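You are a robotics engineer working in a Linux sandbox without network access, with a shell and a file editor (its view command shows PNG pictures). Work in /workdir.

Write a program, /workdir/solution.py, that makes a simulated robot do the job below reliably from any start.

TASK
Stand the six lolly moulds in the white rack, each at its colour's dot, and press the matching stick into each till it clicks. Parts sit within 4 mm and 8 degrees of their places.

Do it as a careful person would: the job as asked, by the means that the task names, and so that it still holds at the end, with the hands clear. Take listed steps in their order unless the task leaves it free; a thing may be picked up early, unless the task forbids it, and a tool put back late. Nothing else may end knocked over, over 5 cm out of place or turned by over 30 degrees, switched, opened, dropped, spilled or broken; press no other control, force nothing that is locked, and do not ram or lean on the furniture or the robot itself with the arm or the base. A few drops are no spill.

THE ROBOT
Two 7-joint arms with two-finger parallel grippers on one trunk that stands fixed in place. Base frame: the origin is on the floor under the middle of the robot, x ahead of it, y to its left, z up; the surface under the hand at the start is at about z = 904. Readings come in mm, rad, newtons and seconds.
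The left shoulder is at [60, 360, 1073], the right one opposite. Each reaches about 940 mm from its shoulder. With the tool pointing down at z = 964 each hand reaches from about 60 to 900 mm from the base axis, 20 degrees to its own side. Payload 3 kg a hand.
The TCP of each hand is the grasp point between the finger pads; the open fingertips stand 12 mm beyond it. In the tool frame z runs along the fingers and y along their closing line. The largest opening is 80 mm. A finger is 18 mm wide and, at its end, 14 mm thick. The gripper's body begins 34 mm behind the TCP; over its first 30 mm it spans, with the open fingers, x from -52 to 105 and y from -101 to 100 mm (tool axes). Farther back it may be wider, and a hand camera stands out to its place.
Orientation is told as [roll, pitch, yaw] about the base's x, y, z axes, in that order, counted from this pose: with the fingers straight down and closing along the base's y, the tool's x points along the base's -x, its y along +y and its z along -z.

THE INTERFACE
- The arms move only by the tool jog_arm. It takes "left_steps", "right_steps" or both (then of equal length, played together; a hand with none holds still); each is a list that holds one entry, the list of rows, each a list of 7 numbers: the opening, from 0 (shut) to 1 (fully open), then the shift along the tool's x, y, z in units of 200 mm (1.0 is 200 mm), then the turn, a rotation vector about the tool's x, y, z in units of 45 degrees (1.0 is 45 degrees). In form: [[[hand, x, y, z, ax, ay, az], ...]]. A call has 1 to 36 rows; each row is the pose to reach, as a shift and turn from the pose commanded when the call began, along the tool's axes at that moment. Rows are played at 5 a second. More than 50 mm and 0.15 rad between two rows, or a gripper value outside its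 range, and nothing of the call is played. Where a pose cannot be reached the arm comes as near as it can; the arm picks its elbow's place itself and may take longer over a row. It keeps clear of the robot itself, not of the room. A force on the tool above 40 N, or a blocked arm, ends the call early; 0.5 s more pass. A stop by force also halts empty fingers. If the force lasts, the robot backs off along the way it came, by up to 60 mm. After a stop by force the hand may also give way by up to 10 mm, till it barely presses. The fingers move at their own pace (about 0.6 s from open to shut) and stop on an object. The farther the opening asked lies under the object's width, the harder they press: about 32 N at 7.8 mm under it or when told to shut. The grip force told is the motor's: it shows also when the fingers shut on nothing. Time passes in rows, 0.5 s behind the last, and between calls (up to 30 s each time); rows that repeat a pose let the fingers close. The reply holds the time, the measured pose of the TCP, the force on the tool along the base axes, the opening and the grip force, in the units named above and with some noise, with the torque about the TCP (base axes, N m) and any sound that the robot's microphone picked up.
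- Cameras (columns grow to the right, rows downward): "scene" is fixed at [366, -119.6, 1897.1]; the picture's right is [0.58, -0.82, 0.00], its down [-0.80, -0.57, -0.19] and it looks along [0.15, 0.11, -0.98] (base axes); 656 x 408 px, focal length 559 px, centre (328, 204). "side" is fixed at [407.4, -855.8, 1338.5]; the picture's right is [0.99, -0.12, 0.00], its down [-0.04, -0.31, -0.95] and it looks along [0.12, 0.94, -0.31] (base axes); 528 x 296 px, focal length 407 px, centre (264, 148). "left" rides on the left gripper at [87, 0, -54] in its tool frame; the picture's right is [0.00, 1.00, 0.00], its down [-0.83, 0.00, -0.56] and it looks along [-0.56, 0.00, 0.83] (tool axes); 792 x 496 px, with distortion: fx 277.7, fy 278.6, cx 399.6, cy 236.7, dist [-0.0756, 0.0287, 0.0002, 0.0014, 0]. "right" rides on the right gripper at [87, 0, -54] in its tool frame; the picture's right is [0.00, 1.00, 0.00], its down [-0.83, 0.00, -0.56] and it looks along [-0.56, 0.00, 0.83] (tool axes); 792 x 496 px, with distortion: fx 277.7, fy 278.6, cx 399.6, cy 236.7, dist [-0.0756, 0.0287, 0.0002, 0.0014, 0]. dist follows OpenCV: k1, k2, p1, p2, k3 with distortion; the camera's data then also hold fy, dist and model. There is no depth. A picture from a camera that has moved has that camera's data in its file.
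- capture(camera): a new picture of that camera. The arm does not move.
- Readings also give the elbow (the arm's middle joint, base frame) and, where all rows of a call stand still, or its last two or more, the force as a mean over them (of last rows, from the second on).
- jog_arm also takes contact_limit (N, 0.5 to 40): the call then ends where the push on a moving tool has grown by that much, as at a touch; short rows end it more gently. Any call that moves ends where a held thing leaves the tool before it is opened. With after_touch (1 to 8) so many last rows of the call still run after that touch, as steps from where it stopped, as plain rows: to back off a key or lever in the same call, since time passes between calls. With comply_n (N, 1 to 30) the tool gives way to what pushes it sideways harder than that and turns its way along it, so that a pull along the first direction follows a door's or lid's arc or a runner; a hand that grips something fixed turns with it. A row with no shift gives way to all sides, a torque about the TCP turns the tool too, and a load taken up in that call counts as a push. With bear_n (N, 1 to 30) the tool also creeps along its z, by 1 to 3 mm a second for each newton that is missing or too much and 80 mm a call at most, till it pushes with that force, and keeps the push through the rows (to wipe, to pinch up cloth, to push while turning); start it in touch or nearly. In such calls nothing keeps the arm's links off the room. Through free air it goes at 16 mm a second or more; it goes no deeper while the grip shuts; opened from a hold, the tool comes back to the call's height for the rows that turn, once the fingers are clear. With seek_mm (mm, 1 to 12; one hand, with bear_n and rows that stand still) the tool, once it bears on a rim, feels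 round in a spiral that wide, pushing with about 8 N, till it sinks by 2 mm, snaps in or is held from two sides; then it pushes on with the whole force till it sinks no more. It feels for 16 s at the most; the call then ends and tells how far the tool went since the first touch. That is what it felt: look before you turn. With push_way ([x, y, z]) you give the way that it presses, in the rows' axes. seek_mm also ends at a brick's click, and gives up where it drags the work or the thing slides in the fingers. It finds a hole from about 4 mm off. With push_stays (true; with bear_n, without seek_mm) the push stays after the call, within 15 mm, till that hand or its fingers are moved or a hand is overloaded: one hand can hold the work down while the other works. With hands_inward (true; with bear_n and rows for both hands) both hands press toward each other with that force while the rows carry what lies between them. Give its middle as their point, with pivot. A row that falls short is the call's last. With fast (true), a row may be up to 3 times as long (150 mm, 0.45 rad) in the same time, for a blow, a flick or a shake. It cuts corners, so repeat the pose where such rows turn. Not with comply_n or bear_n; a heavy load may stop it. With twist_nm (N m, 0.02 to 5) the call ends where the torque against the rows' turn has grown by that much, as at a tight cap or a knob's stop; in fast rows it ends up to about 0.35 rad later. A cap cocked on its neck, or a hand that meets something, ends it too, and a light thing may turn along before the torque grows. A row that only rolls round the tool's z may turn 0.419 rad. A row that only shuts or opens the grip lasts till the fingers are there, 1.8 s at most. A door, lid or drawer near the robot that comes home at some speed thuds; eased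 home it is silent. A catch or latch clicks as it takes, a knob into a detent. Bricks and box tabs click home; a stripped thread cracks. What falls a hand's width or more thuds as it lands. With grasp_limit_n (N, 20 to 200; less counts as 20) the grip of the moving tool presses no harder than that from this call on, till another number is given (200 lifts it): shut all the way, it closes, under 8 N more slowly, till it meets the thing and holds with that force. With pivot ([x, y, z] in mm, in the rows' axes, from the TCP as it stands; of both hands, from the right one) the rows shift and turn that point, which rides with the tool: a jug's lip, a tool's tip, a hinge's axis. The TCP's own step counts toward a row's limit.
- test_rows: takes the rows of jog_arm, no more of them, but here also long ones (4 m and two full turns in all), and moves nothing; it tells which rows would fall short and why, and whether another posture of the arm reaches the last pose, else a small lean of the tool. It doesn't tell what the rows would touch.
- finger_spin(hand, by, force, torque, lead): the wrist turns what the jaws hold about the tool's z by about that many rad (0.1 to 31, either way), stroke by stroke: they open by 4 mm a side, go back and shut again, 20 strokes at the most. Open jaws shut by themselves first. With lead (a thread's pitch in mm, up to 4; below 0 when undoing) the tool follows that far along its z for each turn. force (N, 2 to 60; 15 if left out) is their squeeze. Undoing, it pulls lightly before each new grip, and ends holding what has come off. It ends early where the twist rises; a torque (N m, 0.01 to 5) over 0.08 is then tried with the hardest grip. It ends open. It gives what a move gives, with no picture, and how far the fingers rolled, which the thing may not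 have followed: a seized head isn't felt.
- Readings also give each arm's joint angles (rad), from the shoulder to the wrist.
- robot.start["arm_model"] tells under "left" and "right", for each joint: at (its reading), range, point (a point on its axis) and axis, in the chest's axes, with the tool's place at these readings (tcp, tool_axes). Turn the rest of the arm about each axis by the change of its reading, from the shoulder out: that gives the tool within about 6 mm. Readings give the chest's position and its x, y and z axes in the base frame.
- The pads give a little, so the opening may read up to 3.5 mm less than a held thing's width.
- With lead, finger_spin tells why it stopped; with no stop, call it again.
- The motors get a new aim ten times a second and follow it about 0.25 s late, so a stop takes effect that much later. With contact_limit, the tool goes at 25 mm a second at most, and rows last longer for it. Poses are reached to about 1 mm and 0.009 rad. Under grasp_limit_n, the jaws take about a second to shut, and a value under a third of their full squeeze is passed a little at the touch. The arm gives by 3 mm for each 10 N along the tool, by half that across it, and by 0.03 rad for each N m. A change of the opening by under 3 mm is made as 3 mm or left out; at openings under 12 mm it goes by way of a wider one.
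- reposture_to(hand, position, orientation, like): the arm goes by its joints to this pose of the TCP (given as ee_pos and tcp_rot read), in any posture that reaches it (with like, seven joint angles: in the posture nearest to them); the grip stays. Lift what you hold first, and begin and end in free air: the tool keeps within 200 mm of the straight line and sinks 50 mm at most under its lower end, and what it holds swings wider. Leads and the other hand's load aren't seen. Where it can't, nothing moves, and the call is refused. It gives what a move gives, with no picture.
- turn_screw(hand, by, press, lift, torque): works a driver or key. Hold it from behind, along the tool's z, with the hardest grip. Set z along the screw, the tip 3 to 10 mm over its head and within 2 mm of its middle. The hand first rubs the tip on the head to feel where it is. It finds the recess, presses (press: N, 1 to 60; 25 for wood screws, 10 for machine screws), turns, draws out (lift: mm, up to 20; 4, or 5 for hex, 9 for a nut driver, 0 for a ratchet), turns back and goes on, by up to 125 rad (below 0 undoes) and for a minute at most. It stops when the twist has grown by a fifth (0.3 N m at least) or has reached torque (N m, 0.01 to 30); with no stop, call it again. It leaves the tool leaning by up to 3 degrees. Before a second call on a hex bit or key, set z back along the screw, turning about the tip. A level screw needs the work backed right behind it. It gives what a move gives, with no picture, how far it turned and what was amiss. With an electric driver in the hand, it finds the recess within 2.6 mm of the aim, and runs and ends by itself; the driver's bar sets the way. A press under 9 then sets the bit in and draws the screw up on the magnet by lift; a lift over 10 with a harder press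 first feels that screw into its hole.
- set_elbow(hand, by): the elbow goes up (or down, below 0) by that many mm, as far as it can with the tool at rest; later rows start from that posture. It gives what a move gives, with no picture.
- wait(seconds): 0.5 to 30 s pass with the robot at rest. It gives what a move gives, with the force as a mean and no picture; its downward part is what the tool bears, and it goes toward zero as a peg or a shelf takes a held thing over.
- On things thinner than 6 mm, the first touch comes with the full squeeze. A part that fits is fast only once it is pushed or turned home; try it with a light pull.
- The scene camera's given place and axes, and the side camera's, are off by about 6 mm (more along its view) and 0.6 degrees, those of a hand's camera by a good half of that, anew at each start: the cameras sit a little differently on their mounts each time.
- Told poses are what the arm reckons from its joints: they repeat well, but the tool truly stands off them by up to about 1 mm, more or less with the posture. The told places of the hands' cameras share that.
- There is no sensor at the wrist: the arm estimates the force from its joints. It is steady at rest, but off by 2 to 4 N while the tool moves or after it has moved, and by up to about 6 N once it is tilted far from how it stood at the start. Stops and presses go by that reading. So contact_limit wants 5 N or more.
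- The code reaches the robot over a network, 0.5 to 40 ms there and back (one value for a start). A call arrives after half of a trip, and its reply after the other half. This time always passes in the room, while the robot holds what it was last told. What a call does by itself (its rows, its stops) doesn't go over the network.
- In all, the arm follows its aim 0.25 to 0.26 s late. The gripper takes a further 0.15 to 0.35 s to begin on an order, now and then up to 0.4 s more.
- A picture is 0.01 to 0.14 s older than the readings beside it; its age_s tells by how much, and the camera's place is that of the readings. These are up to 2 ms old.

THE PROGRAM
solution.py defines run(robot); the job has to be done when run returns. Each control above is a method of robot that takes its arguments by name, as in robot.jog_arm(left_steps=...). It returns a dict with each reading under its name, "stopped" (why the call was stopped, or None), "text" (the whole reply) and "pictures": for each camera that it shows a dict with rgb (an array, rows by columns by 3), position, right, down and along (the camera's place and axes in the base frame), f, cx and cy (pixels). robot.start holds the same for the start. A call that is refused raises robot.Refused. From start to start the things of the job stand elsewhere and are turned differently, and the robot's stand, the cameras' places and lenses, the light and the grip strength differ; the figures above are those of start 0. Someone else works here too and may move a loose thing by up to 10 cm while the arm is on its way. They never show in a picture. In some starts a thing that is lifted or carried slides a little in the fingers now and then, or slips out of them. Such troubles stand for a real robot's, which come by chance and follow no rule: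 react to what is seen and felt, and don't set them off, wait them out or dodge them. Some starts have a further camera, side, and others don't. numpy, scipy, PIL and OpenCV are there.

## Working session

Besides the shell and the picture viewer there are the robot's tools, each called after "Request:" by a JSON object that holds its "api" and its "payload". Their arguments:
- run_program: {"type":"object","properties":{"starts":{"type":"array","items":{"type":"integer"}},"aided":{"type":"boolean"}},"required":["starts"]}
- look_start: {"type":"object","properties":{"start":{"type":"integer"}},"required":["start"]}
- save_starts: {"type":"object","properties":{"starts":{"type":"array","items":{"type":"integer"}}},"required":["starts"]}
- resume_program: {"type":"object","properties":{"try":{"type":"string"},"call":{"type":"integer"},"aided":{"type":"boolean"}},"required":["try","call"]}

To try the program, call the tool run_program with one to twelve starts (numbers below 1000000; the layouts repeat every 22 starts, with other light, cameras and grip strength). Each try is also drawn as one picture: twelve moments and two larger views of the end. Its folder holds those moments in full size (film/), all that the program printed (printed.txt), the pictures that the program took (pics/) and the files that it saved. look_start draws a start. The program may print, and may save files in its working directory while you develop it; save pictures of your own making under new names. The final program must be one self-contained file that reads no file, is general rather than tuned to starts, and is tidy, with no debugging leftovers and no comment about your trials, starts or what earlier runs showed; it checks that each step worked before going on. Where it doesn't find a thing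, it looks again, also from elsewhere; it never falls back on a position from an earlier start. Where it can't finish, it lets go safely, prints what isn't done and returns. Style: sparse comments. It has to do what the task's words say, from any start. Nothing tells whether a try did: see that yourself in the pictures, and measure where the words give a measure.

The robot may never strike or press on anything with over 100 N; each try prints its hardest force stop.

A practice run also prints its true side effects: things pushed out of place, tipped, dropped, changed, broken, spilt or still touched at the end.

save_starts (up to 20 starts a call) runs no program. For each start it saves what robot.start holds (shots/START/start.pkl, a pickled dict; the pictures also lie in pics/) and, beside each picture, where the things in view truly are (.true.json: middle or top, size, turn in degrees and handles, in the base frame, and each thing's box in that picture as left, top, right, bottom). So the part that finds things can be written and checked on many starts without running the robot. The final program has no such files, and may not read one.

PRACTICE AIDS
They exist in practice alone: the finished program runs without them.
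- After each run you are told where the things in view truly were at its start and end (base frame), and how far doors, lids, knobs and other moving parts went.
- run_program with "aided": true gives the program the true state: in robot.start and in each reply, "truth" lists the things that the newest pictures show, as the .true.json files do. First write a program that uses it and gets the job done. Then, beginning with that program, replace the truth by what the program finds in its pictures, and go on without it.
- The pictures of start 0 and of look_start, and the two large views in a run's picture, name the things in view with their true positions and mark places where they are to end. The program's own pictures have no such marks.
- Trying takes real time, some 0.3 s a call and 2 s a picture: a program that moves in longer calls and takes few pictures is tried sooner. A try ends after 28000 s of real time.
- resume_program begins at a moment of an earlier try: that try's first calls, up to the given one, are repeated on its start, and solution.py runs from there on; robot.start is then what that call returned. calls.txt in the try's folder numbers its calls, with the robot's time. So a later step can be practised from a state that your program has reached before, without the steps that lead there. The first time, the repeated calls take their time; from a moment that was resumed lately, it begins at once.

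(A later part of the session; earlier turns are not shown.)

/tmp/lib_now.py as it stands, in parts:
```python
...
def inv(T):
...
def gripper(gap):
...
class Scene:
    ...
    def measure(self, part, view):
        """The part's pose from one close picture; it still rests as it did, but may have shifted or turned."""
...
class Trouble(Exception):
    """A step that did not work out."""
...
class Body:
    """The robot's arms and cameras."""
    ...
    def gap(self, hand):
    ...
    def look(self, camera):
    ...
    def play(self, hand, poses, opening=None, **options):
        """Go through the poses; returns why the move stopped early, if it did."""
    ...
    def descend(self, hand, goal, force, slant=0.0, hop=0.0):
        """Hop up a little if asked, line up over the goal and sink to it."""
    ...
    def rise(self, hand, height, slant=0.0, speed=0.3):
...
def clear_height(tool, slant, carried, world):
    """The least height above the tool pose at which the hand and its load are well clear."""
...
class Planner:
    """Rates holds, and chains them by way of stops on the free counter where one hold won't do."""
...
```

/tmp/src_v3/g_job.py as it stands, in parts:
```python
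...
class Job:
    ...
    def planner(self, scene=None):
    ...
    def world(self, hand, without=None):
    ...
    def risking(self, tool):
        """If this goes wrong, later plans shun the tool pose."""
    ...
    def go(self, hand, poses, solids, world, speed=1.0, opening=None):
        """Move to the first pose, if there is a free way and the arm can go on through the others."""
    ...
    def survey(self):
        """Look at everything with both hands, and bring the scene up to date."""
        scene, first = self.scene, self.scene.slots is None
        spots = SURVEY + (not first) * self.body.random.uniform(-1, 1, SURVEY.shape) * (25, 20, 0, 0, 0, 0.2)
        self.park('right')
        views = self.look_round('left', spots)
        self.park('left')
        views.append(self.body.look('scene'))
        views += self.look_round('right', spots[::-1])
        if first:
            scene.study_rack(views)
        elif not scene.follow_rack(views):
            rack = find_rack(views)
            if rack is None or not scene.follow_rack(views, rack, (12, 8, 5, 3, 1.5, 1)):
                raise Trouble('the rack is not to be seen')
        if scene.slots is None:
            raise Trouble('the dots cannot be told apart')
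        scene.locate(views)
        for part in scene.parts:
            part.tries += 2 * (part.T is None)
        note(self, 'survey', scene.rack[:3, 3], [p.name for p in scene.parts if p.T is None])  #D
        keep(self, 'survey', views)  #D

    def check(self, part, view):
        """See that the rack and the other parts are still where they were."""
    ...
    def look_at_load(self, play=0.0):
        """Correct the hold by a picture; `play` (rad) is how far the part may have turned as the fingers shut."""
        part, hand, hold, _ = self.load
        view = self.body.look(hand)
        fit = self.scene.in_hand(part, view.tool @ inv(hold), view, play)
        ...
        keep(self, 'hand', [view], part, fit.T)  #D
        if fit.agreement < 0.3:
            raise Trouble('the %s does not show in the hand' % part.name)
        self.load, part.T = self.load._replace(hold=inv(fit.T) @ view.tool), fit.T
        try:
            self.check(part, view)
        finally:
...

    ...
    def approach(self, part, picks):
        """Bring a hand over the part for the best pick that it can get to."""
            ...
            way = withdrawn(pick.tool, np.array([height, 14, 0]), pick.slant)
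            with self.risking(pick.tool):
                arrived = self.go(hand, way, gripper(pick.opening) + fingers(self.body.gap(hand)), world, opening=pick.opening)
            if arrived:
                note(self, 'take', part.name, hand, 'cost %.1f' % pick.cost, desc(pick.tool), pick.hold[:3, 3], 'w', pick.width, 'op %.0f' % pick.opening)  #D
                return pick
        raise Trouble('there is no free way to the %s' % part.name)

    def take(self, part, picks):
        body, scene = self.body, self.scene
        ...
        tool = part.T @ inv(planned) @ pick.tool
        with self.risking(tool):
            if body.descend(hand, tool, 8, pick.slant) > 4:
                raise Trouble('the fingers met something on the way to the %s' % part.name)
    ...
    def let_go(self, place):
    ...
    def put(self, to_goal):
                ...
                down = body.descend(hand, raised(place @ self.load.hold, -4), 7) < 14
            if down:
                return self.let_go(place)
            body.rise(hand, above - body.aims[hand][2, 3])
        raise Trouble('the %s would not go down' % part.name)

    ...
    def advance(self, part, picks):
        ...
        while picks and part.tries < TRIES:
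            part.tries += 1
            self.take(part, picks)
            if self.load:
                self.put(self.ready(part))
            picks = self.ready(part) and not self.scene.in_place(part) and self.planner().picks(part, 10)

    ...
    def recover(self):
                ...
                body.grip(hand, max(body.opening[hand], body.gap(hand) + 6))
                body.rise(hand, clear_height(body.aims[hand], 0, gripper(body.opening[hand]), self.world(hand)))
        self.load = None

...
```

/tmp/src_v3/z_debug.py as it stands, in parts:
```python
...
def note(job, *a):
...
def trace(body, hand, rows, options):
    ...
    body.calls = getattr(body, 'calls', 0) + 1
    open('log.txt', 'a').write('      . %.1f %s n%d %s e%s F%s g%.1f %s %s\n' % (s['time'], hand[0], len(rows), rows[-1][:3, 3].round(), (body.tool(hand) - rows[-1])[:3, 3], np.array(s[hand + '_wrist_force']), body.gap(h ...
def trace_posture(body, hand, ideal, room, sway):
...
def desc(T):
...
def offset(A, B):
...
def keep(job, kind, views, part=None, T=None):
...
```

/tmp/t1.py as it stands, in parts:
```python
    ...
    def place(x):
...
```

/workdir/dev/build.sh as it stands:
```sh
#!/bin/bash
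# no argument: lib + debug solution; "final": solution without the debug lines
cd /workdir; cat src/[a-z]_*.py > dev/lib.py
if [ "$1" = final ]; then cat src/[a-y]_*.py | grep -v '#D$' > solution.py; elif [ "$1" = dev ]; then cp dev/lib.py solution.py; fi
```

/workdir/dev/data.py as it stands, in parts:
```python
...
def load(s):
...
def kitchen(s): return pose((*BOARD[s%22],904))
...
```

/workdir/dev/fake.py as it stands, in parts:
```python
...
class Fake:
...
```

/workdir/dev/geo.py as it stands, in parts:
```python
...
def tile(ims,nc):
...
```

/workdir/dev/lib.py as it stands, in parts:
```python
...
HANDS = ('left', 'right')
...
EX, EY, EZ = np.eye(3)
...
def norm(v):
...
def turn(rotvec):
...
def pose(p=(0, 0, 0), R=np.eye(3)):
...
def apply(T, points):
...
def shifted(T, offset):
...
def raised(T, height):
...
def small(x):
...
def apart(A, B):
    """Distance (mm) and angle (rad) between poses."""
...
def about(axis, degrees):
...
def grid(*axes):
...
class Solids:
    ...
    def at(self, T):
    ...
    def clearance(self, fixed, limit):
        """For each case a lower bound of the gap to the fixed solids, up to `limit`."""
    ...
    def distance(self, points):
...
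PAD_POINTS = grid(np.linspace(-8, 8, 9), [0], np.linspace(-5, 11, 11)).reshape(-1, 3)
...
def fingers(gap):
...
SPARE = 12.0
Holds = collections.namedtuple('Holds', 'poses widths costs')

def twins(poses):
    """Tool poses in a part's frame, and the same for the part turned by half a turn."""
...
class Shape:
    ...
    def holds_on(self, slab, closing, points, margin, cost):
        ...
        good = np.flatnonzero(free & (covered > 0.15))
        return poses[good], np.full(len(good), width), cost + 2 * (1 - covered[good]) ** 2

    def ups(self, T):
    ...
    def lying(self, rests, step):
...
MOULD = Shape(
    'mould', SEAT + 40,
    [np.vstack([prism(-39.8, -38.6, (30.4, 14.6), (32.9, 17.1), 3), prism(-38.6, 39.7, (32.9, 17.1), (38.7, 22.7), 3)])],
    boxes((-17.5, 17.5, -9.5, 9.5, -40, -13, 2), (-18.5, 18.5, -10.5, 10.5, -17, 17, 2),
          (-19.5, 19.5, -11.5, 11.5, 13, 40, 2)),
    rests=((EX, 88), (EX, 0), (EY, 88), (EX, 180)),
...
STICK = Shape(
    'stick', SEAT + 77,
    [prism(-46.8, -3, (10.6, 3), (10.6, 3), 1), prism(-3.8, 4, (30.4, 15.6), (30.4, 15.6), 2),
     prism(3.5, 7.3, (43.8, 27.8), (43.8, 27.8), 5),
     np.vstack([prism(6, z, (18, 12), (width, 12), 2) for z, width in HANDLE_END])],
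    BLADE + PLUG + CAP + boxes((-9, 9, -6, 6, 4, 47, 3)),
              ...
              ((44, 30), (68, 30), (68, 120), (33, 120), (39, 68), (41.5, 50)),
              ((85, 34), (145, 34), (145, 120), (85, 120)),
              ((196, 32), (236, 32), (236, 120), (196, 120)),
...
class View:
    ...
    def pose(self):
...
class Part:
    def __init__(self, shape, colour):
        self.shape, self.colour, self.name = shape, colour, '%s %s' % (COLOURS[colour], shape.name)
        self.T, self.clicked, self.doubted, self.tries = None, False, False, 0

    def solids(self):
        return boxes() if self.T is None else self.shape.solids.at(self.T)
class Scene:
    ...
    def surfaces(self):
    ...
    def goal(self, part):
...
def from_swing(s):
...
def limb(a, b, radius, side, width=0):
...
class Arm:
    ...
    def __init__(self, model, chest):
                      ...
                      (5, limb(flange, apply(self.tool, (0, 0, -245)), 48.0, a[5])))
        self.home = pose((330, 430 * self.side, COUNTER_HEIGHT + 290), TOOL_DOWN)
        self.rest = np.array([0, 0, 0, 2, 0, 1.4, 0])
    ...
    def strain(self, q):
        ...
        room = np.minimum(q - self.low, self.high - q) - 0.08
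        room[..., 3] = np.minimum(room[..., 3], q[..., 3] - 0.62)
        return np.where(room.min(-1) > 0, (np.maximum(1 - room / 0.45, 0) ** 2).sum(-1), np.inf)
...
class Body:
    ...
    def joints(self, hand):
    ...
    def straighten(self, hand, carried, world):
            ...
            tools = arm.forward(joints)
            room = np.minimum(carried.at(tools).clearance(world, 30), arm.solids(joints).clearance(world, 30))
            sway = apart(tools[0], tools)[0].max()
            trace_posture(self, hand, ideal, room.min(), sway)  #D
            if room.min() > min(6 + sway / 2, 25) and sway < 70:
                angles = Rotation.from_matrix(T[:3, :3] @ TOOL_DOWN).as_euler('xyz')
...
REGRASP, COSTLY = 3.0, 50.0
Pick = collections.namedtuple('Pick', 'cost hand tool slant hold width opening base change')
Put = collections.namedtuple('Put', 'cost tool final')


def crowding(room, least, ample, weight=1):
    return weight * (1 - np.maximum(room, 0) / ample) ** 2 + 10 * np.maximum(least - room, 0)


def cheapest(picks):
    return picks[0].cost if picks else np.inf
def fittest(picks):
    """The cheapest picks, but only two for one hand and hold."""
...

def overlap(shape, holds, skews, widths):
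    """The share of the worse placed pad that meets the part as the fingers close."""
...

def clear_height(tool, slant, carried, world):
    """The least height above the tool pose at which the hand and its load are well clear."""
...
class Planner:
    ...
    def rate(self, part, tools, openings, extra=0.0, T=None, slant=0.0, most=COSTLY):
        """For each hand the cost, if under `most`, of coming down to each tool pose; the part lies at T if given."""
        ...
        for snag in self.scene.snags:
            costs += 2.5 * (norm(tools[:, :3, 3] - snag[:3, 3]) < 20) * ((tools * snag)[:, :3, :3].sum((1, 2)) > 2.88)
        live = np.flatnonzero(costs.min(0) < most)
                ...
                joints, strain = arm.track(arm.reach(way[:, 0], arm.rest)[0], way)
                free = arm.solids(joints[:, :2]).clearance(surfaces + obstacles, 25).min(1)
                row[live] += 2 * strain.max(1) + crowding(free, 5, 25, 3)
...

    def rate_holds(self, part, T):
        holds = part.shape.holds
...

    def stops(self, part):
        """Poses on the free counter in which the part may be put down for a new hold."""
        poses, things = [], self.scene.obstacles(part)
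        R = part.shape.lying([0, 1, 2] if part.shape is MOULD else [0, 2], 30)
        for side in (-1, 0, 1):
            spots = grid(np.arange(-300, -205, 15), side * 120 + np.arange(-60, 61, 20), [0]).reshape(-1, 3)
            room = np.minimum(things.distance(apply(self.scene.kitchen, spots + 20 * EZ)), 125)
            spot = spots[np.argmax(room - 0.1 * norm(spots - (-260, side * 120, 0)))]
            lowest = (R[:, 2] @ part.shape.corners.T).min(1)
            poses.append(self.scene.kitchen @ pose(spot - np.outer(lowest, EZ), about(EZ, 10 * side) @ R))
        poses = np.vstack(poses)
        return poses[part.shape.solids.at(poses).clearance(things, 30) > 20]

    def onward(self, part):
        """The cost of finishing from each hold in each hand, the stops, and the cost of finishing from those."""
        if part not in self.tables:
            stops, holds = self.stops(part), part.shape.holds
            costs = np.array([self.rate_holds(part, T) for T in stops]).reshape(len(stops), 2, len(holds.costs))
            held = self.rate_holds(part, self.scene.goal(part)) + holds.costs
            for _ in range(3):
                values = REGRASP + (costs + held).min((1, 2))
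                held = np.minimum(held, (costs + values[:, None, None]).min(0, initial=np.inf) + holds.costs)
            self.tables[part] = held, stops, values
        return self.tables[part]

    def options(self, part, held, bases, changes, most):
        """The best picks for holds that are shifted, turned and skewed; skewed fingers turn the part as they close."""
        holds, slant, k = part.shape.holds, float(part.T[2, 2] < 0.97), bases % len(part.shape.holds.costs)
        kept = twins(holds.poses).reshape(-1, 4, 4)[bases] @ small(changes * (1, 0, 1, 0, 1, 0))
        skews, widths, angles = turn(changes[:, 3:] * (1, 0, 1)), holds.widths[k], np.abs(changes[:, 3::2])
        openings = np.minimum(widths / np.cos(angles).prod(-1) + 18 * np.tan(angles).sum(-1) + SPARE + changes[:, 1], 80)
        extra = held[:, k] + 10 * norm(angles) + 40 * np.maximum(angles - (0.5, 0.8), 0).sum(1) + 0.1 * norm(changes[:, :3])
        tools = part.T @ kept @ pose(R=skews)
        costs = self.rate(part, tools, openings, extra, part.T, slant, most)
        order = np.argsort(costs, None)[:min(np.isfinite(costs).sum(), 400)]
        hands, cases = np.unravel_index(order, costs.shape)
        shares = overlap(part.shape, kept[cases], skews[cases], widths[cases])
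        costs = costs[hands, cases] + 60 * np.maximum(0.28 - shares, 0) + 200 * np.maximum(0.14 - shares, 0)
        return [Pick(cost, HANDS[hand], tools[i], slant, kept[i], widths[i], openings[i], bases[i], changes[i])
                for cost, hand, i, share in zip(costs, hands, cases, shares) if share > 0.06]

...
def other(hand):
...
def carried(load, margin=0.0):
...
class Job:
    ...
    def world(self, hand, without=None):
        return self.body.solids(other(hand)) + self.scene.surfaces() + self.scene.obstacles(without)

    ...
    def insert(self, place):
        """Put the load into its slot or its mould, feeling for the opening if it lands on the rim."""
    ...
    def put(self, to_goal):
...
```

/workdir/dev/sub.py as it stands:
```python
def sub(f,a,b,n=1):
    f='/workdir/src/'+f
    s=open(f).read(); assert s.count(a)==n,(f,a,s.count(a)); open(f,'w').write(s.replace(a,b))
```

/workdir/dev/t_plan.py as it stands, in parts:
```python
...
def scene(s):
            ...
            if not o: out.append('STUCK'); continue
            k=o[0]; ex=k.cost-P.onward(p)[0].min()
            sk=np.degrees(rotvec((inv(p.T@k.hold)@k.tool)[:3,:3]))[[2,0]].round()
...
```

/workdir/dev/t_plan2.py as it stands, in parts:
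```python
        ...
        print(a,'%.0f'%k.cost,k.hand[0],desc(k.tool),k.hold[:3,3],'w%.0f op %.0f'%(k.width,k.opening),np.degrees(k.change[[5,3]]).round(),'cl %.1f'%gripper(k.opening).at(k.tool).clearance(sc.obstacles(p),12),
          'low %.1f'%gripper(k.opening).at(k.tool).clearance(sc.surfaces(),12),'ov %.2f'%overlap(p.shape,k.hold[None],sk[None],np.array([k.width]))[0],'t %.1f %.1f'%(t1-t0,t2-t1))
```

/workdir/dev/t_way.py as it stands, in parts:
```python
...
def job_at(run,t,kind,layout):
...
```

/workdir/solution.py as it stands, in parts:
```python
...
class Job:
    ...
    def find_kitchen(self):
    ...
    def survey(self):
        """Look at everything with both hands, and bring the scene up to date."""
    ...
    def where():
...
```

```bash
cd /workdir && python3 - <<'E'
s=open('src/f_plan.py').read()
a=s.index("    def rate_holds(self"); 
new='''    def stops(self, part):
        """Poses on the free counter in which the part may be put down for a new hold, and how it rests in each."""
        poses, things = [], self.scene.obstacles(part)
        rests = [0, 1, 2] if part.shape is MOULD else [0, 2]
        R = part.shape.lying(rests, 30)
        for side in (-1, 0, 1):
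            spots = grid(np.arange(-300, -205, 15), side * 120 + np.arange(-60, 61, 20), [0]).reshape(-1, 3)
            room = np.minimum(things.distance(apply(self.scene.kitchen, spots + 20 * EZ)), 125)
            spot = spots[np.argmax(room - 0.1 * norm(spots - (-260, side * 120, 0)))]
            lowest = (R[:, 2] @ part.shape.corners.T).min(1)
            poses.append(self.scene.kitchen @ pose(spot - np.outer(lowest, EZ), about(EZ, 10 * side) @ R))
        poses = np.vstack(poses)
        free = part.shape.solids.at(poses).clearance(things, 30) > 20
        return poses[free], np.resize(rests, len(poses))[free]

    def onward(self, part, direct=False):
        """How to finish from each hold: at the goal or, unless `direct`, by way of stops."""
        if (part, direct) not in self.tables:
            holds, places, kinds = part.shape.holds, self.scene.goal(part)[None], np.array([-1])
            if not direct:
                places, kinds = map(np.concatenate, zip((places, kinds), self.stops(part)))
            costs = np.array([self.rate(part, T @ twins(holds.poses), holds.widths + SPARE, T=T, most=15).min(1)
                              for T in places])
            own = holds.costs + sum(2 * alike(twins(holds.poses), hold, 15).any(0) for hold in part.detours)
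            values = np.where(kinds < 0, 0, np.inf)
            for _ in range(3):
                values[1:] = REGRASP + (costs[1:] + (costs + values[:, None, None]).min(0) + own).min((1, 2))
            totals = costs + values[:, None, None]
            best = [np.flatnonzero(kinds == kind)[totals[kinds == kind].argmin(0)] for kind in set(kinds)]
            self.tables[part, direct] = Onward(places, np.minimum(values, 25), own, totals.min(0) + own, np.array(best))
        return self.tables[part, direct]

    def options(self, part, T, onward, bases, changes, most):
        """The best picks for holds that are shifted, turned and skewed; skewed fingers turn the part as they close."""
        holds, slant, k = part.shape.holds, float(T[2, 2] < 0.97), bases % len(onward.own)
        kept = twins(holds.poses).reshape(-1, 4, 4)[bases] @ small(changes * (1, 0, 1, 0, 1, 0))
        skews, widths, angles = turn(changes[:, 3:] * (1, 0, 1)), holds.widths[k], np.abs(changes[:, 3::2])
        spans = widths / np.cos(angles).prod(-1) + 18 * np.tan(angles).sum(-1)
        tools, openings = T @ kept @ pose(R=skews), np.minimum(spans + SPARE + changes[:, 1], 80)
        extra = 10 * norm(angles) + 40 * np.maximum(angles - (0.5, 0.8), 0).sum(1) + 0.1 * norm(changes[:, :3])
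        costs = self.rate(part, tools, openings, onward.held[:, k] + extra, T, slant, most)

        def best(costs, count):
            order = np.argsort(costs, None)[:min(np.isfinite(costs).sum(), count)]
            return np.unravel_index(order, costs.shape)

        hands, cases = best(costs, 400)
        shares = overlap(part.shape, kept[cases], skews[cases], widths[cases]) / np.minimum(holds.shares[k[cases]], 0.28)
        shortfall = np.where(shares > 0.25, 17 * np.maximum(1 - shares, 0) + 55 * np.maximum(0.5 - shares, 0), np.inf)
        costs, rough = np.full_like(costs, np.inf), costs
        costs[hands, cases] = rough[hands, cases] + shortfall
        hands, cases = best(costs, 100)
        places = onward.best[:, hands, k[cases]]
        finishing = self.rate_puts(part, onward, places, kept[cases], widths[cases])[hands, :, :, np.arange(len(cases))]
        costs = costs[hands, cases] + np.maximum(
            finishing.min((1, 2)) + onward.own[k[cases]] - onward.held[hands, k[cases]], 0)
        return [Pick(cost, HANDS[hand], tools[i], slant, kept[i], widths[i], openings[i], bases[i], changes[i])
                for cost, hand, i in zip(costs, hands, cases) if cost < most]

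    def picks(self, part, effort):
        """Ways to take the part, best first; with effort also by way of stops, and bettered in so many rounds."""
        onward, random = self.onward(part, direct=not effort), self.random
        bases = np.arange(2 * len(onward.own))
        picks = fittest(self.options(part, part.T, onward, bases, np.zeros((len(bases), 6)), COSTLY))
        for generation in range(effort):
            if cheapest(picks) < onward.held.min() + 5:
                break
            if generation % 10 == 0 or not picks:
                parents = np.tile(bases, 8)
                changes = random.triangular(-1, 0, 1, (len(parents), 6)) * (5, 0, 6, 0.6, 0.15, 0.85)
            else:
                chosen = [picks[i] for i in (random.random(500) ** 2 * len(picks)).astype(int)]
                parents = np.array([pick.base for pick in chosen])
                changes = random.normal(size=(500, 6)) * (2, 1, 2, 0.12, 0.12, 0.12) * random.uniform(0.15, 1, (500, 1))
                changes += [pick.change for pick in chosen]
            picks = fittest(picks + self.options(part, part.T, onward, parents, changes, 400))
        return [pick for pick in picks if pick.cost < COSTLY]

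    def rate_puts(self, part, onward, places, holds, widths):
        """Costs by hand, twin and place. At a stop the fingers may touch the counter a little before the part does."""
        tools = raised(onward.places[places], 3 * (places > 0)) @ twins(holds)[:, None]
        return self.rate(part, tools, widths + SPARE, onward.values[places], most=400)

    def puts(self, part, hand, hold, width, to_goal):
        """Ways to put the held part down, best first."""
        puts = []
        for direct in (True, False)[not to_goal:]:
            if not any(put.cost < REGRASP + 1 for put in puts):
                onward = self.onward(part, direct)
                places = np.arange(not direct, len(onward.places))
                costs = self.rate_puts(part, onward, places, hold, width)[HANDS.index(hand)]
                puts += [Put(costs[twin, k], onward.places[places[k]] @ twins(hold)[twin], direct)
                         for twin, k in zip(*np.nonzero(costs < COSTLY))]
        return sorted(puts, key=lambda put: put.cost)

    def drags(self, part):
        """Ways to draw a part that can't be taken into the open, under the shut fingertips; best first."""
        random, onward, solids = self.random, self.onward(part), part.shape.solids
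        bases, obstacles = np.arange(2 * len(onward.own)), self.scene.obstacles(part) + self.scene.surfaces()
        shifts = (about(EZ, np.arange(0, 360, 15) + random.uniform(0, 15))[:, None, :, 0]
                  * np.array([25, 50, 90, 140, 200, 270])[:, None]).reshape(-1, 3)
        ways = shifts[:, None] * np.linspace(0, 1, 12)[:, None]
        sunk = -solids.at(raised(shifted(part.T, ways), 3)).clearance(obstacles, 0).min(1)
        shifts, sunk = shifts[sunk < 6], sunk[sunk < 6]
        costs = [cheapest(fittest(self.options(part, shifted(part.T, shift), onward, bases, np.zeros((len(bases), 6)), 400)))
                 for shift in shifts] + 0.03 * norm(shifts) + 2 * sunk
        points = apply(part.T, random.uniform(-1, 1, (1500, 3)) * (4, 0, 25))
        for _ in range(30):
            points += np.outer(part.solids().distance(points) < 0, EZ)
        R = from_swing(random.uniform(-1, 1, (1500, 6)) * (0, 0, 0, 0.9, 0.9, np.pi))[:, :3, :3]
        tips = np.c_[np.clip(-8 * R[:, 2, :2], -1, 1) * (9, 15), np.full(len(R), 12)]
        tools, drags = pose(points - (R @ tips[..., None])[..., 0], R), []
        extra = np.where(fingers(0).at(tools).clearance(part.solids(), 5) > -1.5, 0.1 * norm(points - part.T[:3, 3]), np.inf)
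        start = self.rate(part, tools, 0, extra, slant=1.0)
        cases = np.argsort(start.min(0))[:150]
        for k in np.argsort(costs)[:8]:
            along = self.rate(part, shifted(tools[cases], shifts[k] * np.linspace(0.2, 1, 5)[:, None, None]), 0)
            totals = costs[k] + start[:, cases] + along.max(1)
            hand, i = np.unravel_index(totals.argmin(), totals.shape)
            drags.append(Drag(totals[hand, i], HANDS[hand], tools[cases[i]], 1.0, 0.0, shifts[k]))
        return sorted((drag for drag in drags if np.isfinite(drag.cost)), key=lambda drag: drag.cost)

'''
s=s[:a]+new
s=s.replace("""Put = collections.namedtuple('Put', 'cost tool final')
""","""Put = collections.namedtuple('Put', 'cost tool final')
Drag = collections.namedtuple('Drag', 'cost hand tool slant opening shift')
# The places (the goal first) and the cost of finishing from each; the holds' own costs; for each hand and hold
# the cost of finishing, and the best place of each kind.
Onward = collections.namedtuple('Onward', 'places values own held best')
""")
s=s.replace("costs += 2.5 * (norm(tools[:, :3, 3] - snag[:3, 3]) < 20) * ((tools * snag)[:, :3, :3].sum((1, 2)) > 2.88)","costs += 2.5 * alike(tools, snag, 20)")
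s=s.replace("""def cheapest(picks):""","""def alike(poses, T, distance):
    return (norm(poses[..., :3, 3] - T[:3, 3]) < distance) & ((poses * T)[..., :3, :3].sum((-1, -2)) > 2.88)


def cheapest(picks):""")
a=s.index("def overlap("); b=s.index("def clear_height")
ov=s[a:b]; s=s[:a]+s[b:]
s=s.replace("free = arm.solids(joints[:, :2]).clearance(surfaces + obstacles, 25).min(1)","free = arm.solids(joints[:, :2]).clearance(surfaces + obstacles + arm.keep_off, 25).min(1)")
open('src/f_plan.py','w').write(s)
import sys; sys.path.insert(0,'dev')
from sub import sub
sub('b_shapes.py',"'poses widths costs')","'poses widths costs shares')")
sub('b_shapes.py',"""        return poses[good], np.full(len(good), width), cost + 2 * (1 - covered[good]) ** 2
""","""        poses, widths = poses[good], np.full(len(good), width)
        return poses, widths, cost + 2 * (1 - covered[good]) ** 2, self.overlap(poses, np.eye(3)[None], widths)

    def overlap(self, holds, skews, widths):
        \"\"\"The share of the worse placed pad that meets the part as the fingers close.\"\"\"
        pads, ways, shares = PAD_POINTS @ skews.transpose(0, 2, 1), skews[:, None, :, 1], []
        for side in (0.35, -0.35):
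            points = apply(holds, pads + ways * ((side * widths[:, None] - pads[..., 1]) / ways[..., 1])[..., None])
            shares.append((self.solids.distance(points.reshape(-1, 3)) < 0).reshape(-1, len(PAD_POINTS)).mean(1))
        return np.minimum(*shares)
""")
sub('f_plan.py',"overlap(part.shape, kept[cases]","part.shape.overlap(kept[cases]")
sub('c_wparts.py',"""        self.T, self.clicked, self.doubted, self.tries = None, False, False, 0
""","""        self.T, self.clicked, self.doubted, self.tries = None, False, False, 0
        self.detours = []   # holds that have led to a stop instead of the goal
""")
sub('d_arm.py',"q[..., 3] - 0.62)","q[..., 3] - 0.72)")
sub('d_arm.py',"""        self.home = pose(""","""        shoulder = p[0] * (1, -1, 1)
        self.keep_off = limb(shoulder - 300 * EZ, shoulder + 60 * EZ, 160.0, EX)    # round the other shoulder
        self.home = pose(""")
sub('g_job.py',"return self.body.solids(other(hand)) + self.scene.surfaces() + self.scene.obstacles(without)","robot = self.body.solids(other(hand)) + self.body.arms[hand].keep_off\n        return robot + self.scene.surfaces() + self.scene.obstacles(without)")
sub('e_motion.py',"""            room = np.minimum(carried.at(tools).clearance(world, 30), arm.solids(joints).clearance(world, 30))
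            sway = apart(tools[0], tools)[0].max()""","""            room = np.minimum(carried.at(tools).clearance(world, 70), arm.solids(joints).clearance(world, 70))
            sway = apart(tools[0], tools)[0].max()""")
sub('e_motion.py',"if room.min() > min(6 + sway / 2, 25) and sway < 70:","if room.min() > min(6 + sway / 2, max(25, sway / 2.5)):")
sub('c_view.py',"((85, 34), (145, 34), (145, 120), (85, 120))","((85, 34), (145, 34), (145, 120), (72, 120), (72, 62))")
E
sed -i 's/ex=k.cost-P.onward(p)\[0\].min()/ex=k.cost-P.onward(p).held.min()/' dev/t_plan.py
sed -i 's/overlap(p.shape,k.hold/p.shape.overlap(k.hold/' dev/t_plan2.py
bash dev/build.sh; OMP_NUM_THREADS=1 python3 -c "
import sys; sys.path.insert(0,'dev')
from lib import *
print(np.sort(MOULD.holds.shares)[:5],np.sort(STICK.holds.shares)[:20], len(MOULD.holds.shares), len(STICK.holds.shares))"; OMP_NUM_THREADS=1 python3 dev/t_plan2.py 30 1,mould,yellow 17,stick,orange 11,mould,yellow 12,stick,orange 1,stick,orange
```

```text
[0.4 0.4 0.4 0.4 0.4] [0.2 0.2 0.2 0.2 0.2 0.2 0.2 0.2 0.2 0.2 0.2 0.2 0.2 0.2 0.2 0.2 0.2 0.2 0.2 0.2] 387 432
1,mould,yellow 19 l tilt 33 yaw -124 [  0.   15.  -34.3] w39 op 53 [-7.  6.] cl 2.9 low 9.2 ov 0.26 t 7.9 6.6
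1,mould,yellow 19 l tilt 33 yaw -126 [  0.   14.6 -34.4] w39 op 55 [-5.  6.] cl 2.4 low 8.2 ov 0.26 t 7.1 8.8
17,stick,orange 21 r tilt 7 yaw 86 [-22.   19.6   5.3] w4 op 25 [-17.  12.] cl 2.2 low 8.3 ov 0.17 t 3.0 8.5
17,stick,orange 21 r tilt 8 yaw 84 [-22.   19.8   5.3] w4 op 27 [-15.  12.] cl 2.1 low 9.0 ov 0.16 t 3.6 7.4
11,mould,yellow 14 r tilt 28 yaw 177 [ 0.  14.6  6.1] w39 op 56 [3. 9.] cl 7.4 low 0.9 ov 0.30 t 8.9 10.9
11,mould,yellow 14 r tilt 34 yaw 177 [ 0.  15.3 19.1] w39 op 53 [3. 8.] cl 6.2 low 3.3 ov 0.29 t 6.5 11.3
12,stick,orange 16 r tilt 29 yaw 143 [ -0.   0. -38.] w3 op 15 [-0.  1.] cl 11.4 low 12.0 ov 0.65 t 2.9 6.7
12,stick,orange 16 r tilt 26 yaw 142 [ -0.1   0.  -40.8] w3 op 14 [-0.  0.] cl 11.3 low 12.0 ov 0.58 t 3.2 6.6
1,stick,orange 18 r tilt 37 yaw -108 [23.2 16.8  5.3] w4 op 31 [35. -5.] cl 11.1 low 9.8 ov 0.21 t 2.5 7.0
1,stick,orange 21 l tilt 26 yaw -79 [28.  -6.1  5.3] w4 op 22 [11. -5.] cl 10.6 low 12.0 ov 0.31 t 2.5 6.1
```

```bash
cd /workdir && python3 - <<'E'
import sys; sys.path.insert(0,'dev')
from sub import sub
s=open('src/g_job.py').read()
a=s.index("    def take(self, part, picks):"); b=s.index("        with self.risking(tool):\n            if body.descend")
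s=s[:a]+'''    def sight(self, part, picks):
        """Approach and look closely; gives the corrected pick, and whether the part lies much as expected."""
        pick, planned = self.approach(part, picks), part.T
        view = self.body.look(pick.hand)
        fit = self.scene.measure(part, view)
        note(self, '  hover %.2f %d' % fit[1:], offset(part.T, fit.T))  #D
        keep(self, 'hover', [view], part, fit.T)  #D
        if fit.agreement < (0.35 if part.tries < 2 else 0.2):
            raise Trouble('the %s is not where it was' % part.name)
        part.T = fit.T
        self.check(part, view)
        distance, angle = apart(planned, part.T)
        return pick._replace(tool=part.T @ inv(planned) @ pick.tool), distance < 5 and angle < 0.1

    def drag(self, part):
        """Draw a part that the fingers can't get round into the open."""
        body, (drag, _) = self.body, self.sight(part, self.planner().drags(part))
        hand, steps = drag.hand, int(norm(drag.shift) // 40) + 1
        self.scene.snags.append(drag.tool)
        if body.descend(hand, raised(drag.tool, -6), 5, drag.slant) > 11:
            raise Trouble('the fingers met something on the way to the %s' % part.name)
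        for _ in range(steps):
            body.aims[hand] = tool = body.tool(hand)
            if body.play(hand, shifted(tool, np.linspace(0, drag.shift / steps, 9)), bear_n=4, push_way=list(-tool[2, :3])):
                break
            part.T = shifted(part.T, drag.shift / steps)
            note(self, '  dragged', body.tool(hand)[:3, 3], body.state[hand + '_wrist_force'])  #D
            keep(self, 'drag', [body.look(hand)], part, part.T)  #D
            if body.tool(hand)[2, 3] < drag.tool[2, 3] - 7:
                break
        body.aims[hand] = body.tool(hand)
        body.rise(hand, clear_height(body.aims[hand], drag.slant, gripper(0), self.world(hand)), drag.slant)

    def take(self, part, picks):
        body, scene = self.body, self.scene
        for _ in range(3):
            pick, expected = self.sight(part, picks)
            if expected:
                break
            picks = self.planner().picks(part, 30)
        hand, tool = pick.hand, pick.tool
'''+s[b:]
open('src/g_job.py','w').write(s)
sub('g_job.py',"""            with self.risking(pick.tool):
                arrived = self.go(hand, way, gripper(pick.opening) + fingers(self.body.gap(hand)), world, opening=pick.opening)
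            if arrived:
                note(self, 'take', part.name, hand, 'cost %.1f' % pick.cost, desc(pick.tool), pick.hold[:3, 3], 'w', pick.width, 'op %.0f' % pick.opening)  #D
                return pick
""","""            self.scene.snags.append(pick.tool)
            if self.go(hand, way, gripper(pick.opening) + fingers(self.body.gap(hand)), world, opening=pick.opening):
                self.scene.snags.pop()
                note(self, 'take', part.name, hand, 'cost %.1f' % pick.cost, desc(pick.tool), *((pick.hold[:3, 3], 'w', pick.width) if isinstance(pick, Pick) else ('DRAG', pick.shift)), 'op %.0f' % pick.opening)  #D
                return pick
""")
sub('g_job.py',"""            part.tries += 2

    def recover""","""            part.tries += 1
            self.drag(part)

    def recover""")
sub('g_job.py',"        if fit.agreement < 0.3:\n","        if fit.agreement < (0.3 if part.tries < 2 else 0.2):\n")
sub('g_job.py',"""            if down:
                return self.let_go(place)""","""            if down:
                part.detours += [self.load.hold] * (not final)
                return self.let_go(place)""")
sub('g_job.py',"""                body.rise(hand, clear_height(body.aims[hand], 0, gripper(body.opening[hand]), self.world(hand)))
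        self.load = None""","""                body.rise(hand, clear_height(body.aims[hand], 1, gripper(body.opening[hand]), self.world(hand)), 1)
        self.load = None""")
sub('z_debug.py',"(s['stopped'] or '')[:90], ","(s['stopped'] or '')[:90] + ' '.join('!!' + l[:160] for l in s.get('text', '').split('\\n') if 'leant' in l or 'reach' in l), ")
E
bash dev/build.sh; cat > dev/t_drag.py <<'E'
from t_way import *
import t_plan,time
j,r=job_at('014_start28',140,'survey',6); b=Body(fake.Fake(5)); sc=t_plan.scene(5)
for P,part in ((j.planner(),j.scene.parts[1]),(Planner(sc,b.arms,b.random),sc.parts[2])):
    t0=time.time(); D=P.drags(part); print(time.time()-t0)
    for d in D: print('%.1f'%d.cost,d.hand,desc(d.tool),apply(inv(part.T),d.tool[:3,3]),d.shift)
E
OMP_NUM_THREADS=1 python3 dev/t_drag.py
```

```text
8.071543216705322
35.6 right tilt 12 yaw -6 [-2.  26.6 14. ] [ -13.3 -139.4    0. ]
42.9 right tilt 12 yaw -6 [-2.  26.6 14. ] [ -19.  -199.1    0. ]
79.2 right tilt 12 yaw -6 [-2.  26.6 14. ] [ -25.6 -268.8    0. ]
165.2 right tilt 25 yaw 179 [ 1.2 28.9 29.8] [-4.1 24.7  0. ]
166.8 right tilt 25 yaw 179 [ 1.2 28.9 29.8] [-8.3 49.3  0. ]
170.7 right tilt 25 yaw 179 [ 1.2 28.9 29.8] [ 2.4 24.9  0. ]
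177.3 right tilt 17 yaw 169 [-7.7 28.1 26.6] [ 4.7 49.8  0. ]
198.0 right tilt 12 yaw -6 [-2.  26.6 14. ] [ -8.5 -89.6   0. ]
7.070308685302734
```

```bash
cd /workdir && python3 - <<'E'
import sys; sys.path.insert(0,'dev')
from sub import sub
sub('f_plan.py',"""        shifts = (about(EZ, np.arange(0, 360, 15) + random.uniform(0, 15))[:, None, :, 0]
                  * np.array([25, 50, 90, 140, 200, 270])[:, None]).reshape(-1, 3)
""","""        headings = about(EZ, np.arange(0, 360, 15)) @ self.scene.kitchen[:3, 0]
        shifts = np.multiply.outer([25, 50, 90, 140, 200, 270], headings).reshape(-1, 3)
""")
sub('f_plan.py',"        cases = np.argsort(start.min(0))[:150]\n","        cases = np.argsort(start.min(0))[:150]\n        print(np.sort(start,axis=1)[:,[0,3,10,50]], np.c_[shifts,costs][np.argsort(costs)[:10]])  #D\n")
E
bash dev/build.sh; OMP_NUM_THREADS=1 python3 dev/t_drag.py
```

```text
[[ 3.2  5.  20.1  inf]
 [ 3.2  5.  15.7  inf]] [[   0.1 -140.    -0.     9.6]
 [   0.1 -200.    -0.1   22.9]
 [  -0.1  200.    -0.1   43.5]
 [   0.1 -270.    -0.1   57. ]
 [  -0.    25.    -0.   160.9]
 [  -6.5   24.1   -0.   161. ]
 [  -0.    50.    -0.   161.9]
 [  -0.    90.    -0.   163.4]
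 [  -0.1  140.    -0.   180. ]
 [ -12.5   21.6   -0.   191.9]]
8.844815731048584
19.2 right tilt 36 yaw -175 [  1.2  28.8 -21.6] [   0.1 -140.    -0. ]
32.4 right tilt 36 yaw -175 [  1.2  28.8 -21.6] [   0.1 -200.    -0.1]
91.2 right tilt 29 yaw 172 [ 8.5 29.4  3.7] [ -0.1 200.   -0.1]
165.2 left tilt 16 yaw 177 [ 1.4 27.2 -5.6] [-6.5 24.1 -0. ]
165.4 left tilt 23 yaw -179 [-5.2 30.  14.3] [-0. 25. -0.]
166.3 left tilt 23 yaw -179 [-5.2 30.  14.3] [-0. 50. -0.]
167.9 left tilt 23 yaw -179 [-5.2 30.  14.3] [-0. 90. -0.]
[[inf inf inf inf]
 [inf inf inf inf]] [[ 25.    0.    0.    inf]
 [ 24.1   6.5   0.    inf]
 [ 21.7  12.5   0.    inf]
 [ 17.7  17.7   0.    inf]
 [ 12.5  21.7   0.    inf]
 [  6.5  24.1   0.    inf]
 [  0.   25.    0.    inf]
 [ -6.5 -24.1   0.    inf]
 [ -0.  -25.    0.    inf]
 [  6.5 -24.1   0.    inf]]
6.855470657348633
```

```bash
cd /workdir && python3 - <<'E'
import sys; sys.path.insert(0,'dev')
from sub import sub
sub('f_plan.py','''    def picks(self, part, effort):
        """Ways to take the part, best first; with effort also by way of stops, and bettered in so many rounds."""
        onward, random = self.onward(part, direct=not effort), self.random
''','''    def picks(self, part, effort, shift=0, most=COSTLY):
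        """Ways to take the part, best first; with effort also by way of stops, and bettered in so many rounds."""
        onward, random, T = self.onward(part, direct=not effort), self.random, shifted(part.T, shift)
''')
sub('f_plan.py',"self.options(part, part.T, onward, bases, np.zeros((len(bases), 6)), COSTLY)","self.options(part, T, onward, bases, np.zeros((len(bases), 6)), most)")
sub('f_plan.py',"self.options(part, part.T, onward, parents, changes, 400)","self.options(part, T, onward, parents, changes, 400)")
sub('f_plan.py',"return [pick for pick in picks if pick.cost < COSTLY]","return [pick for pick in picks if pick.cost < most]")
sub('f_plan.py',"""        random, onward, solids = self.random, self.onward(part), part.shape.solids
        bases, obstacles = np.arange(2 * len(onward.own)), self.scene.obstacles(part) + self.scene.surfaces()
""","""        random, solids, obstacles = self.random, part.shape.solids, self.scene.obstacles(part) + self.scene.surfaces()
""")
sub('f_plan.py',"""        costs = [cheapest(fittest(self.options(part, shifted(part.T, shift), onward, bases, np.zeros((len(bases), 6)), 400)))
                 for shift in shifts] + 0.03 * norm(shifts) + 2 * sunk
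""","""        costs = [min(cheapest(self.picks(part, 3, shift, 400)), 400) for shift in shifts] + 0.03 * norm(shifts) + 2 * sunk
""")
sub('f_plan.py',"(1500, 3)","(12000, 3)")
sub('f_plan.py',"(1500, 6)","(12000, 6)")
E
bash dev/build.sh; OMP_NUM_THREADS=1 python3 dev/t_drag.py
```

```text
[[2.7 3.1 3.7 6.2]
 [2.7 3.1 3.5 5.3]] [[   0.1 -140.    -0.     9.6]
 [  -0.1  200.    -0.1   15.7]
 [   0.1 -200.    -0.1   22.9]
 [   0.1 -270.    -0.1   27. ]
 [  -0.    50.    -0.    83.8]
 [   0.   -90.    -0.    85.1]
 [  -0.    90.    -0.    96.9]
 [  -0.1  140.    -0.    99. ]
 [  -0.    25.    -0.   102.8]
 [  -6.5   24.1   -0.   133.3]]
28.580218076705933
17.8 right tilt 23 yaw -179 [-0.4 29.5  8.7] [   0.1 -140.    -0. ]
31.0 right tilt 23 yaw -179 [-0.4 29.5  8.7] [   0.1 -200.    -0.1]
31.6 right tilt 37 yaw 173 [-3.7 29.4 -4.2] [ -0.1 200.   -0.1]
87.3 left tilt 20 yaw -174 [ 7.4 27.9  1.9] [-0. 50. -0.]
93.2 right tilt 23 yaw -179 [-0.4 29.5  8.7] [  0. -90.  -0.]
100.3 left tilt 20 yaw -174 [ 7.4 27.9  1.9] [-0. 90. -0.]
103.6 right tilt 19 yaw -178 [-5.7 27.5 -0.1] [ -0.1 140.   -0. ]
[[inf inf inf inf]
 [inf inf inf inf]] [[ -0.  -90.    0.   76.6]
 [ -0.  -50.    0.   82.4]
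 [ -6.5 -24.1   0.   86. ]
 [ 23.3 -86.9   0.  132.3]
 [  6.5 -24.1   0.  167.2]
 [ -0.  -25.    0.  177.9]
 [ 12.9 -48.3   0.  186. ]
 [ 25.  -43.3   0.  234.8]
 [ 21.7 -12.5   0.  400.8]
 [  6.5  24.1   0.  400.8]]
22.49996781349182
```

```bash
cd /workdir && python3 - <<'E'
s=open('src/f_plan.py').read()
a=s.index("    def drags(self, part):")
s=s[:a]+'''    def touches(self, part):
        """Tool poses at which the shut fingertips rest on the part, and their costs for each hand."""
        spread = np.array([6, 0, 34, 1, 1, np.pi])
        kept, new = np.zeros((0, 6)), self.random.uniform(-1, 1, (12000, 6)) * spread
        for _ in range(15):
            x = np.clip(np.vstack([kept, new]), -spread, spread)
            points, R = apply(part.T, x[:, :3]), from_swing(x)[:, :3, :3]
            for _ in range(30):
                points += np.outer(part.solids().distance(points) < 0, EZ)
            tips = np.c_[np.clip(-8 * R[:, 2, :2], -1, 1) * (9, 15), np.full(len(R), 12)]
            tools = pose(points - (R @ tips[..., None])[..., 0], R)
            extra = np.where(np.abs(fingers(0).at(tools).clearance(part.solids(), 5)) < 1.5, 0.1 * norm(x[:, :3]), np.inf)
            costs = self.rate(part, tools, 0, extra, slant=1.0, most=1000)
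            order = np.argsort(costs.min(0))[:150]
            kept = x[order]
            new = np.tile(kept, (4, 1)) + self.random.normal(size=(600, 6)) * (1, 0, 3, 0.06, 0.06, 0.1)
        return tools[order], costs[:, order]

    def drags(self, part):
        """Ways to draw a part that can't be taken into the open, best first."""
        headings = about(EZ, np.arange(0, 360, 15)) @ self.scene.kitchen[:3, 0]
        shifts = np.multiply.outer([25, 50, 90, 140, 200, 270], headings).reshape(-1, 3)
        ways = raised(shifted(part.T, shifts[:, None] * np.linspace(0, 1, 12)[:, None]), 3)
        sunk = -part.shape.solids.at(ways).clearance(self.scene.obstacles(part) + self.scene.surfaces(), 0).min(1)
        (tools, start), drags = self.touches(part), []
        for shift, depth in zip(shifts[sunk < 6], sunk[sunk < 6]):
            costs = start + self.rate(part, shifted(tools, np.linspace(shift / 5, shift, 5)[:, None]), 0).max(1)
            hand, i = np.unravel_index(costs.argmin(), costs.shape)
            if costs[hand, i] < COSTLY:
                taking = min(cheapest(self.picks(part, 3, shift, 400)), 400)
                drags.append(Drag(costs[hand, i] + taking + 0.03 * norm(shift) + 2 * depth, HANDS[hand], tools[i], 1.0, 0.0, shift))
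        print(np.sort(start,axis=1)[:,[0,3,10,50]])  #D
        return sorted(drags, key=lambda drag: drag.cost)

'''
open('src/f_plan.py','w').write(s)
E
bash dev/build.sh; sed -i 's/for d in D:/for d in D[:6]:/' dev/t_drag.py; OMP_NUM_THREADS=1 python3 dev/t_drag.py
```

```text
[[0.8 0.8 0.9 0.9]
 [0.8 0.8 0.9 0.9]]
37.147014141082764
15.3 right tilt 16 yaw 180 [ 5.5 27.  -8.3] [   0.1 -140.    -0. ]
28.6 right tilt 16 yaw 180 [ 5.5 27.  -8.3] [   0.1 -200.    -0.1]
77.8 left tilt 19 yaw -180 [ 6.1 27.6 -8.3] [-0. 50. -0.]
91.5 left tilt 19 yaw -180 [ 6.1 27.6 -8.3] [-0. 90. -0.]
97.5 right tilt 3 yaw 179 [ 4.4 23.1  6.5] [-0. 25. -0.]
98.9 right tilt 11 yaw 180 [  6.3  26.1 -10.1] [ -0.1 140.   -0. ]
[[ inf  inf  inf  inf]
 [ 9.9 10.1 10.7 11.9]]
17.117142915725708
209.4 right tilt 45 yaw -106 [-12.9  28.6 -33.6] [  6.5 -24.1   0. ]
224.8 right tilt 45 yaw -106 [-12.9  28.6 -33.6] [ -0. -25.   0.]
250.2 right tilt 45 yaw -106 [-12.9  28.6 -33.6] [ -6.5 -24.1   0. ]
```

```bash
cd /workdir && sed -i '/print(np.sort(start/d' src/f_plan.py && bash dev/build.sh dev && cat >> solution.py <<'E'

def _run(robot):
    job=Job(robot); job.find_kitchen(); job.survey(); part=job.scene.parts[1]
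    job.drag(part); job.survey(); print(part.T[:3,3], cheapest(job.planner().picks(part,20)))
    print(''.join(open('log.txt').readlines()[-75:-22]))
E
```

```text
(no output)
```

Request:
{"api": "resume_program", "payload": {"try": "014_start28", "call": 70, "aided": true}}

```text
start 28: the program crashed; ended at 215 s after 29 calls; force stops 0; side effects: none; picture: runs/020_start28/film.png
truly, at the start (base frame, mm): red lolly mould middle [713.0, -122.0, 954.0], turned -90.0 degrees; orange lolly mould middle [718.0, -313.0, 944.0], turned 178.0 degrees; yellow lolly mould middle [713.0, 40.0, 954.0], turned -90.0 degrees; green lolly mould middle [713.0, -176.0, 954.0], turned -90.0 degrees; blue lolly mould middle [713.0, -68.0, 954.0], turned -90.0 degrees; purple lolly mould middle [713.0, -14.0, 954.0], turned -90.0 degrees; red lolly stick middle [484.0, -176.0, 965.0], turned -90.0 degrees; orange lolly stick middle [530.0, 28.0, 929.0], turned -151.0 degrees; yellow lolly stick middle [421.0, -323.0, 919.0], turned -26.0 degrees; green lolly stick middle [529.0, -39.0, 929.0], turned -167.0 degrees; blue lolly stick middle [484.0, -122.0, 965.0], turned -90.0 degrees; purple lolly stick middle [484.0, -68.0, 965.0], turned -90.0 degrees; toaster lever middle [611.0, 230.0, 1030.0], slid to -0.0 (shut 0.0, open 76.0); toaster browning dial middle [502.0, 200.0, 942.0], turned to 100.0 degrees (shut 0.0, open 250.0); toaster cancel button middle [505.0, 260.0, 942.0], slid to -0.0 (shut 0.0, open 2.0); toaster middle [642.0, 230.0, 999.0], turned -90.0 degrees
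truly, at the end (base frame, mm): red lolly mould middle [713.0, -121.0, 954.0], turned -90.0 degrees; orange lolly mould middle [674.0, -129.0, 924.0], turned -177.0 degrees; yellow lolly mould middle [713.0, 40.0, 954.0], turned -90.0 degrees; green lolly mould middle [712.0, -175.0, 954.0], turned -90.0 degrees; blue lolly mould middle [605.0, -177.0, 961.0], turned -90.0 degrees; purple lolly mould middle [603.0, -231.0, 961.0], turned -90.0 degrees; red lolly stick middle [484.0, -176.0, 965.0], turned -90.0 degrees; orange lolly stick middle [530.0, 28.0, 929.0], turned -151.0 degrees; yellow lolly stick middle [421.0, -323.0, 919.0], turned -26.0 degrees; green lolly stick middle [529.0, -39.0, 929.0], turned -167.0 degrees; blue lolly stick middle [484.0, -122.0, 965.0], turned -90.0 degrees; purple lolly stick middle [484.0, -68.0, 965.0], turned -90.0 degrees; lolly rack middle [604.0, -95.0, 940.0], turned -90.0 degrees; drying board middle [600.0, -95.0, 936.0], turned -90.0 degrees; dial middle [870.0, -90.0, 952.0], turned to 0.0 degrees (shut 0.0, open 355.0); kitchen timer middle [870.0, -90.0, 921.0], turned -78.0 degrees
truly, parts that move: toaster lever slides from 0 (shut) to 76 (open) mm: -0 at the start, -0 to -0 on the way, -0 at the end; toaster browning dial turns from 0 (shut) to 250 (open) degrees: 100 at the start, 100 to 100 on the way, 100 at the end; toaster cancel button slides from 0 (shut) to 2 (open) mm: -0 at the start, -0 to -0 on the way, -0 at the end; dial turns from 0 (shut) to 355 (open) degrees: 0 at the start, 0 to 0 on the way, 0 at the end; kitchen scale tare button slides from 0 (shut) to 2 (open) mm: -0 at the start, -0 to -0 on the way, -0 at the end; kettle lid turns from 0 (shut) to 82 (open) degrees: -0 at the start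, -0 to -0 on the way, -0 at the end; kettle switch turns from 0 (shut) to 14 (open) degrees: 0 at the start, 0 to 0 on the way, 0 at the end
Traceback (most recent call last):
  File "solution.py", line 1749, in run
    _run(Spy())
    ~~~~^^^^^^^
  File "solution.py", line 1753, in _run
    job.drag(part); job.survey(); print(part.T[:3,3], cheapest(job.planner().picks(part,20)))
    ~~~~~~~~^^^^^^
  File "solution.py", line 1498, in drag
    body, (drag, _) = self.body, self.sight(part, self.planner().drags(part))
                                 ~~~~~~~~~~^^^^^^^^^^^^^^^^^^^^^^^^^^^^^^^^^^
  File "solution.py", line 1490, in sight
    raise Trouble('the %s is not where it was' % part.name)
<run_path>.Trouble: the orange mould is not where it was
```

```bash
cd /workdir && tail -9 runs/020_start28/log.txt | cut -c1-200; t=$(grep hover runs/020_start28/log.txt | cut -d' ' -f1); OMP_NUM_THREADS=1 python3 dev/k2.py 020_start28:$t; ls runs/020_start28/pics | tail -2; python3 - <<'E'
import cv2,glob,numpy as np
a=cv2.imread('/workdir/v/a.png'); b=cv2.imread(sorted(glob.glob('/workdir/runs/020_start28/pics/*.png'))[-1]); b=cv2.resize(b,(int(b.shape[1]*420/b.shape[0]),420)); cv2.imwrite('/workdir/v/a.png',np.hstack([a,b]))
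E
```

```text
      . 175.9 r n10 [ 699. -178. 1109.] e[-0.9  0.9  1.9] F[-1.5 -0.8  2. ] g79.8  
      . 179.3 r n14 [ 664. -237. 1116.] e[-1.  -1.   0.4] F[-2.2  0.1  1.6] g79.8  
179 survey [604.5 -94.7 913.5] []
      . drift 0.60 room 57 sway 6
      . 211.1 r n1 [ 663. -236. 1115.] e[-0.4  0.1 -0.4] F[-1.6 -1.8  1. ] g79.8  0.0
      . 214.9 r n15 [ 671. -132.  985.] e[-0.2  0.2 -0.6] F[ 1.1 -1.4  1. ] g0.0  
214 take orange mould right cost 14.9 tilt 16 yaw -180 DRAG [   0.1 -140.    -0. ] op 0
214   hover 0.28 18 [-0.1  1.   0.  -0.   0.  -1.9]
        true err [ 2.   2.1 -0.5] tilt 88/88
122_right.json
122_right.png
```

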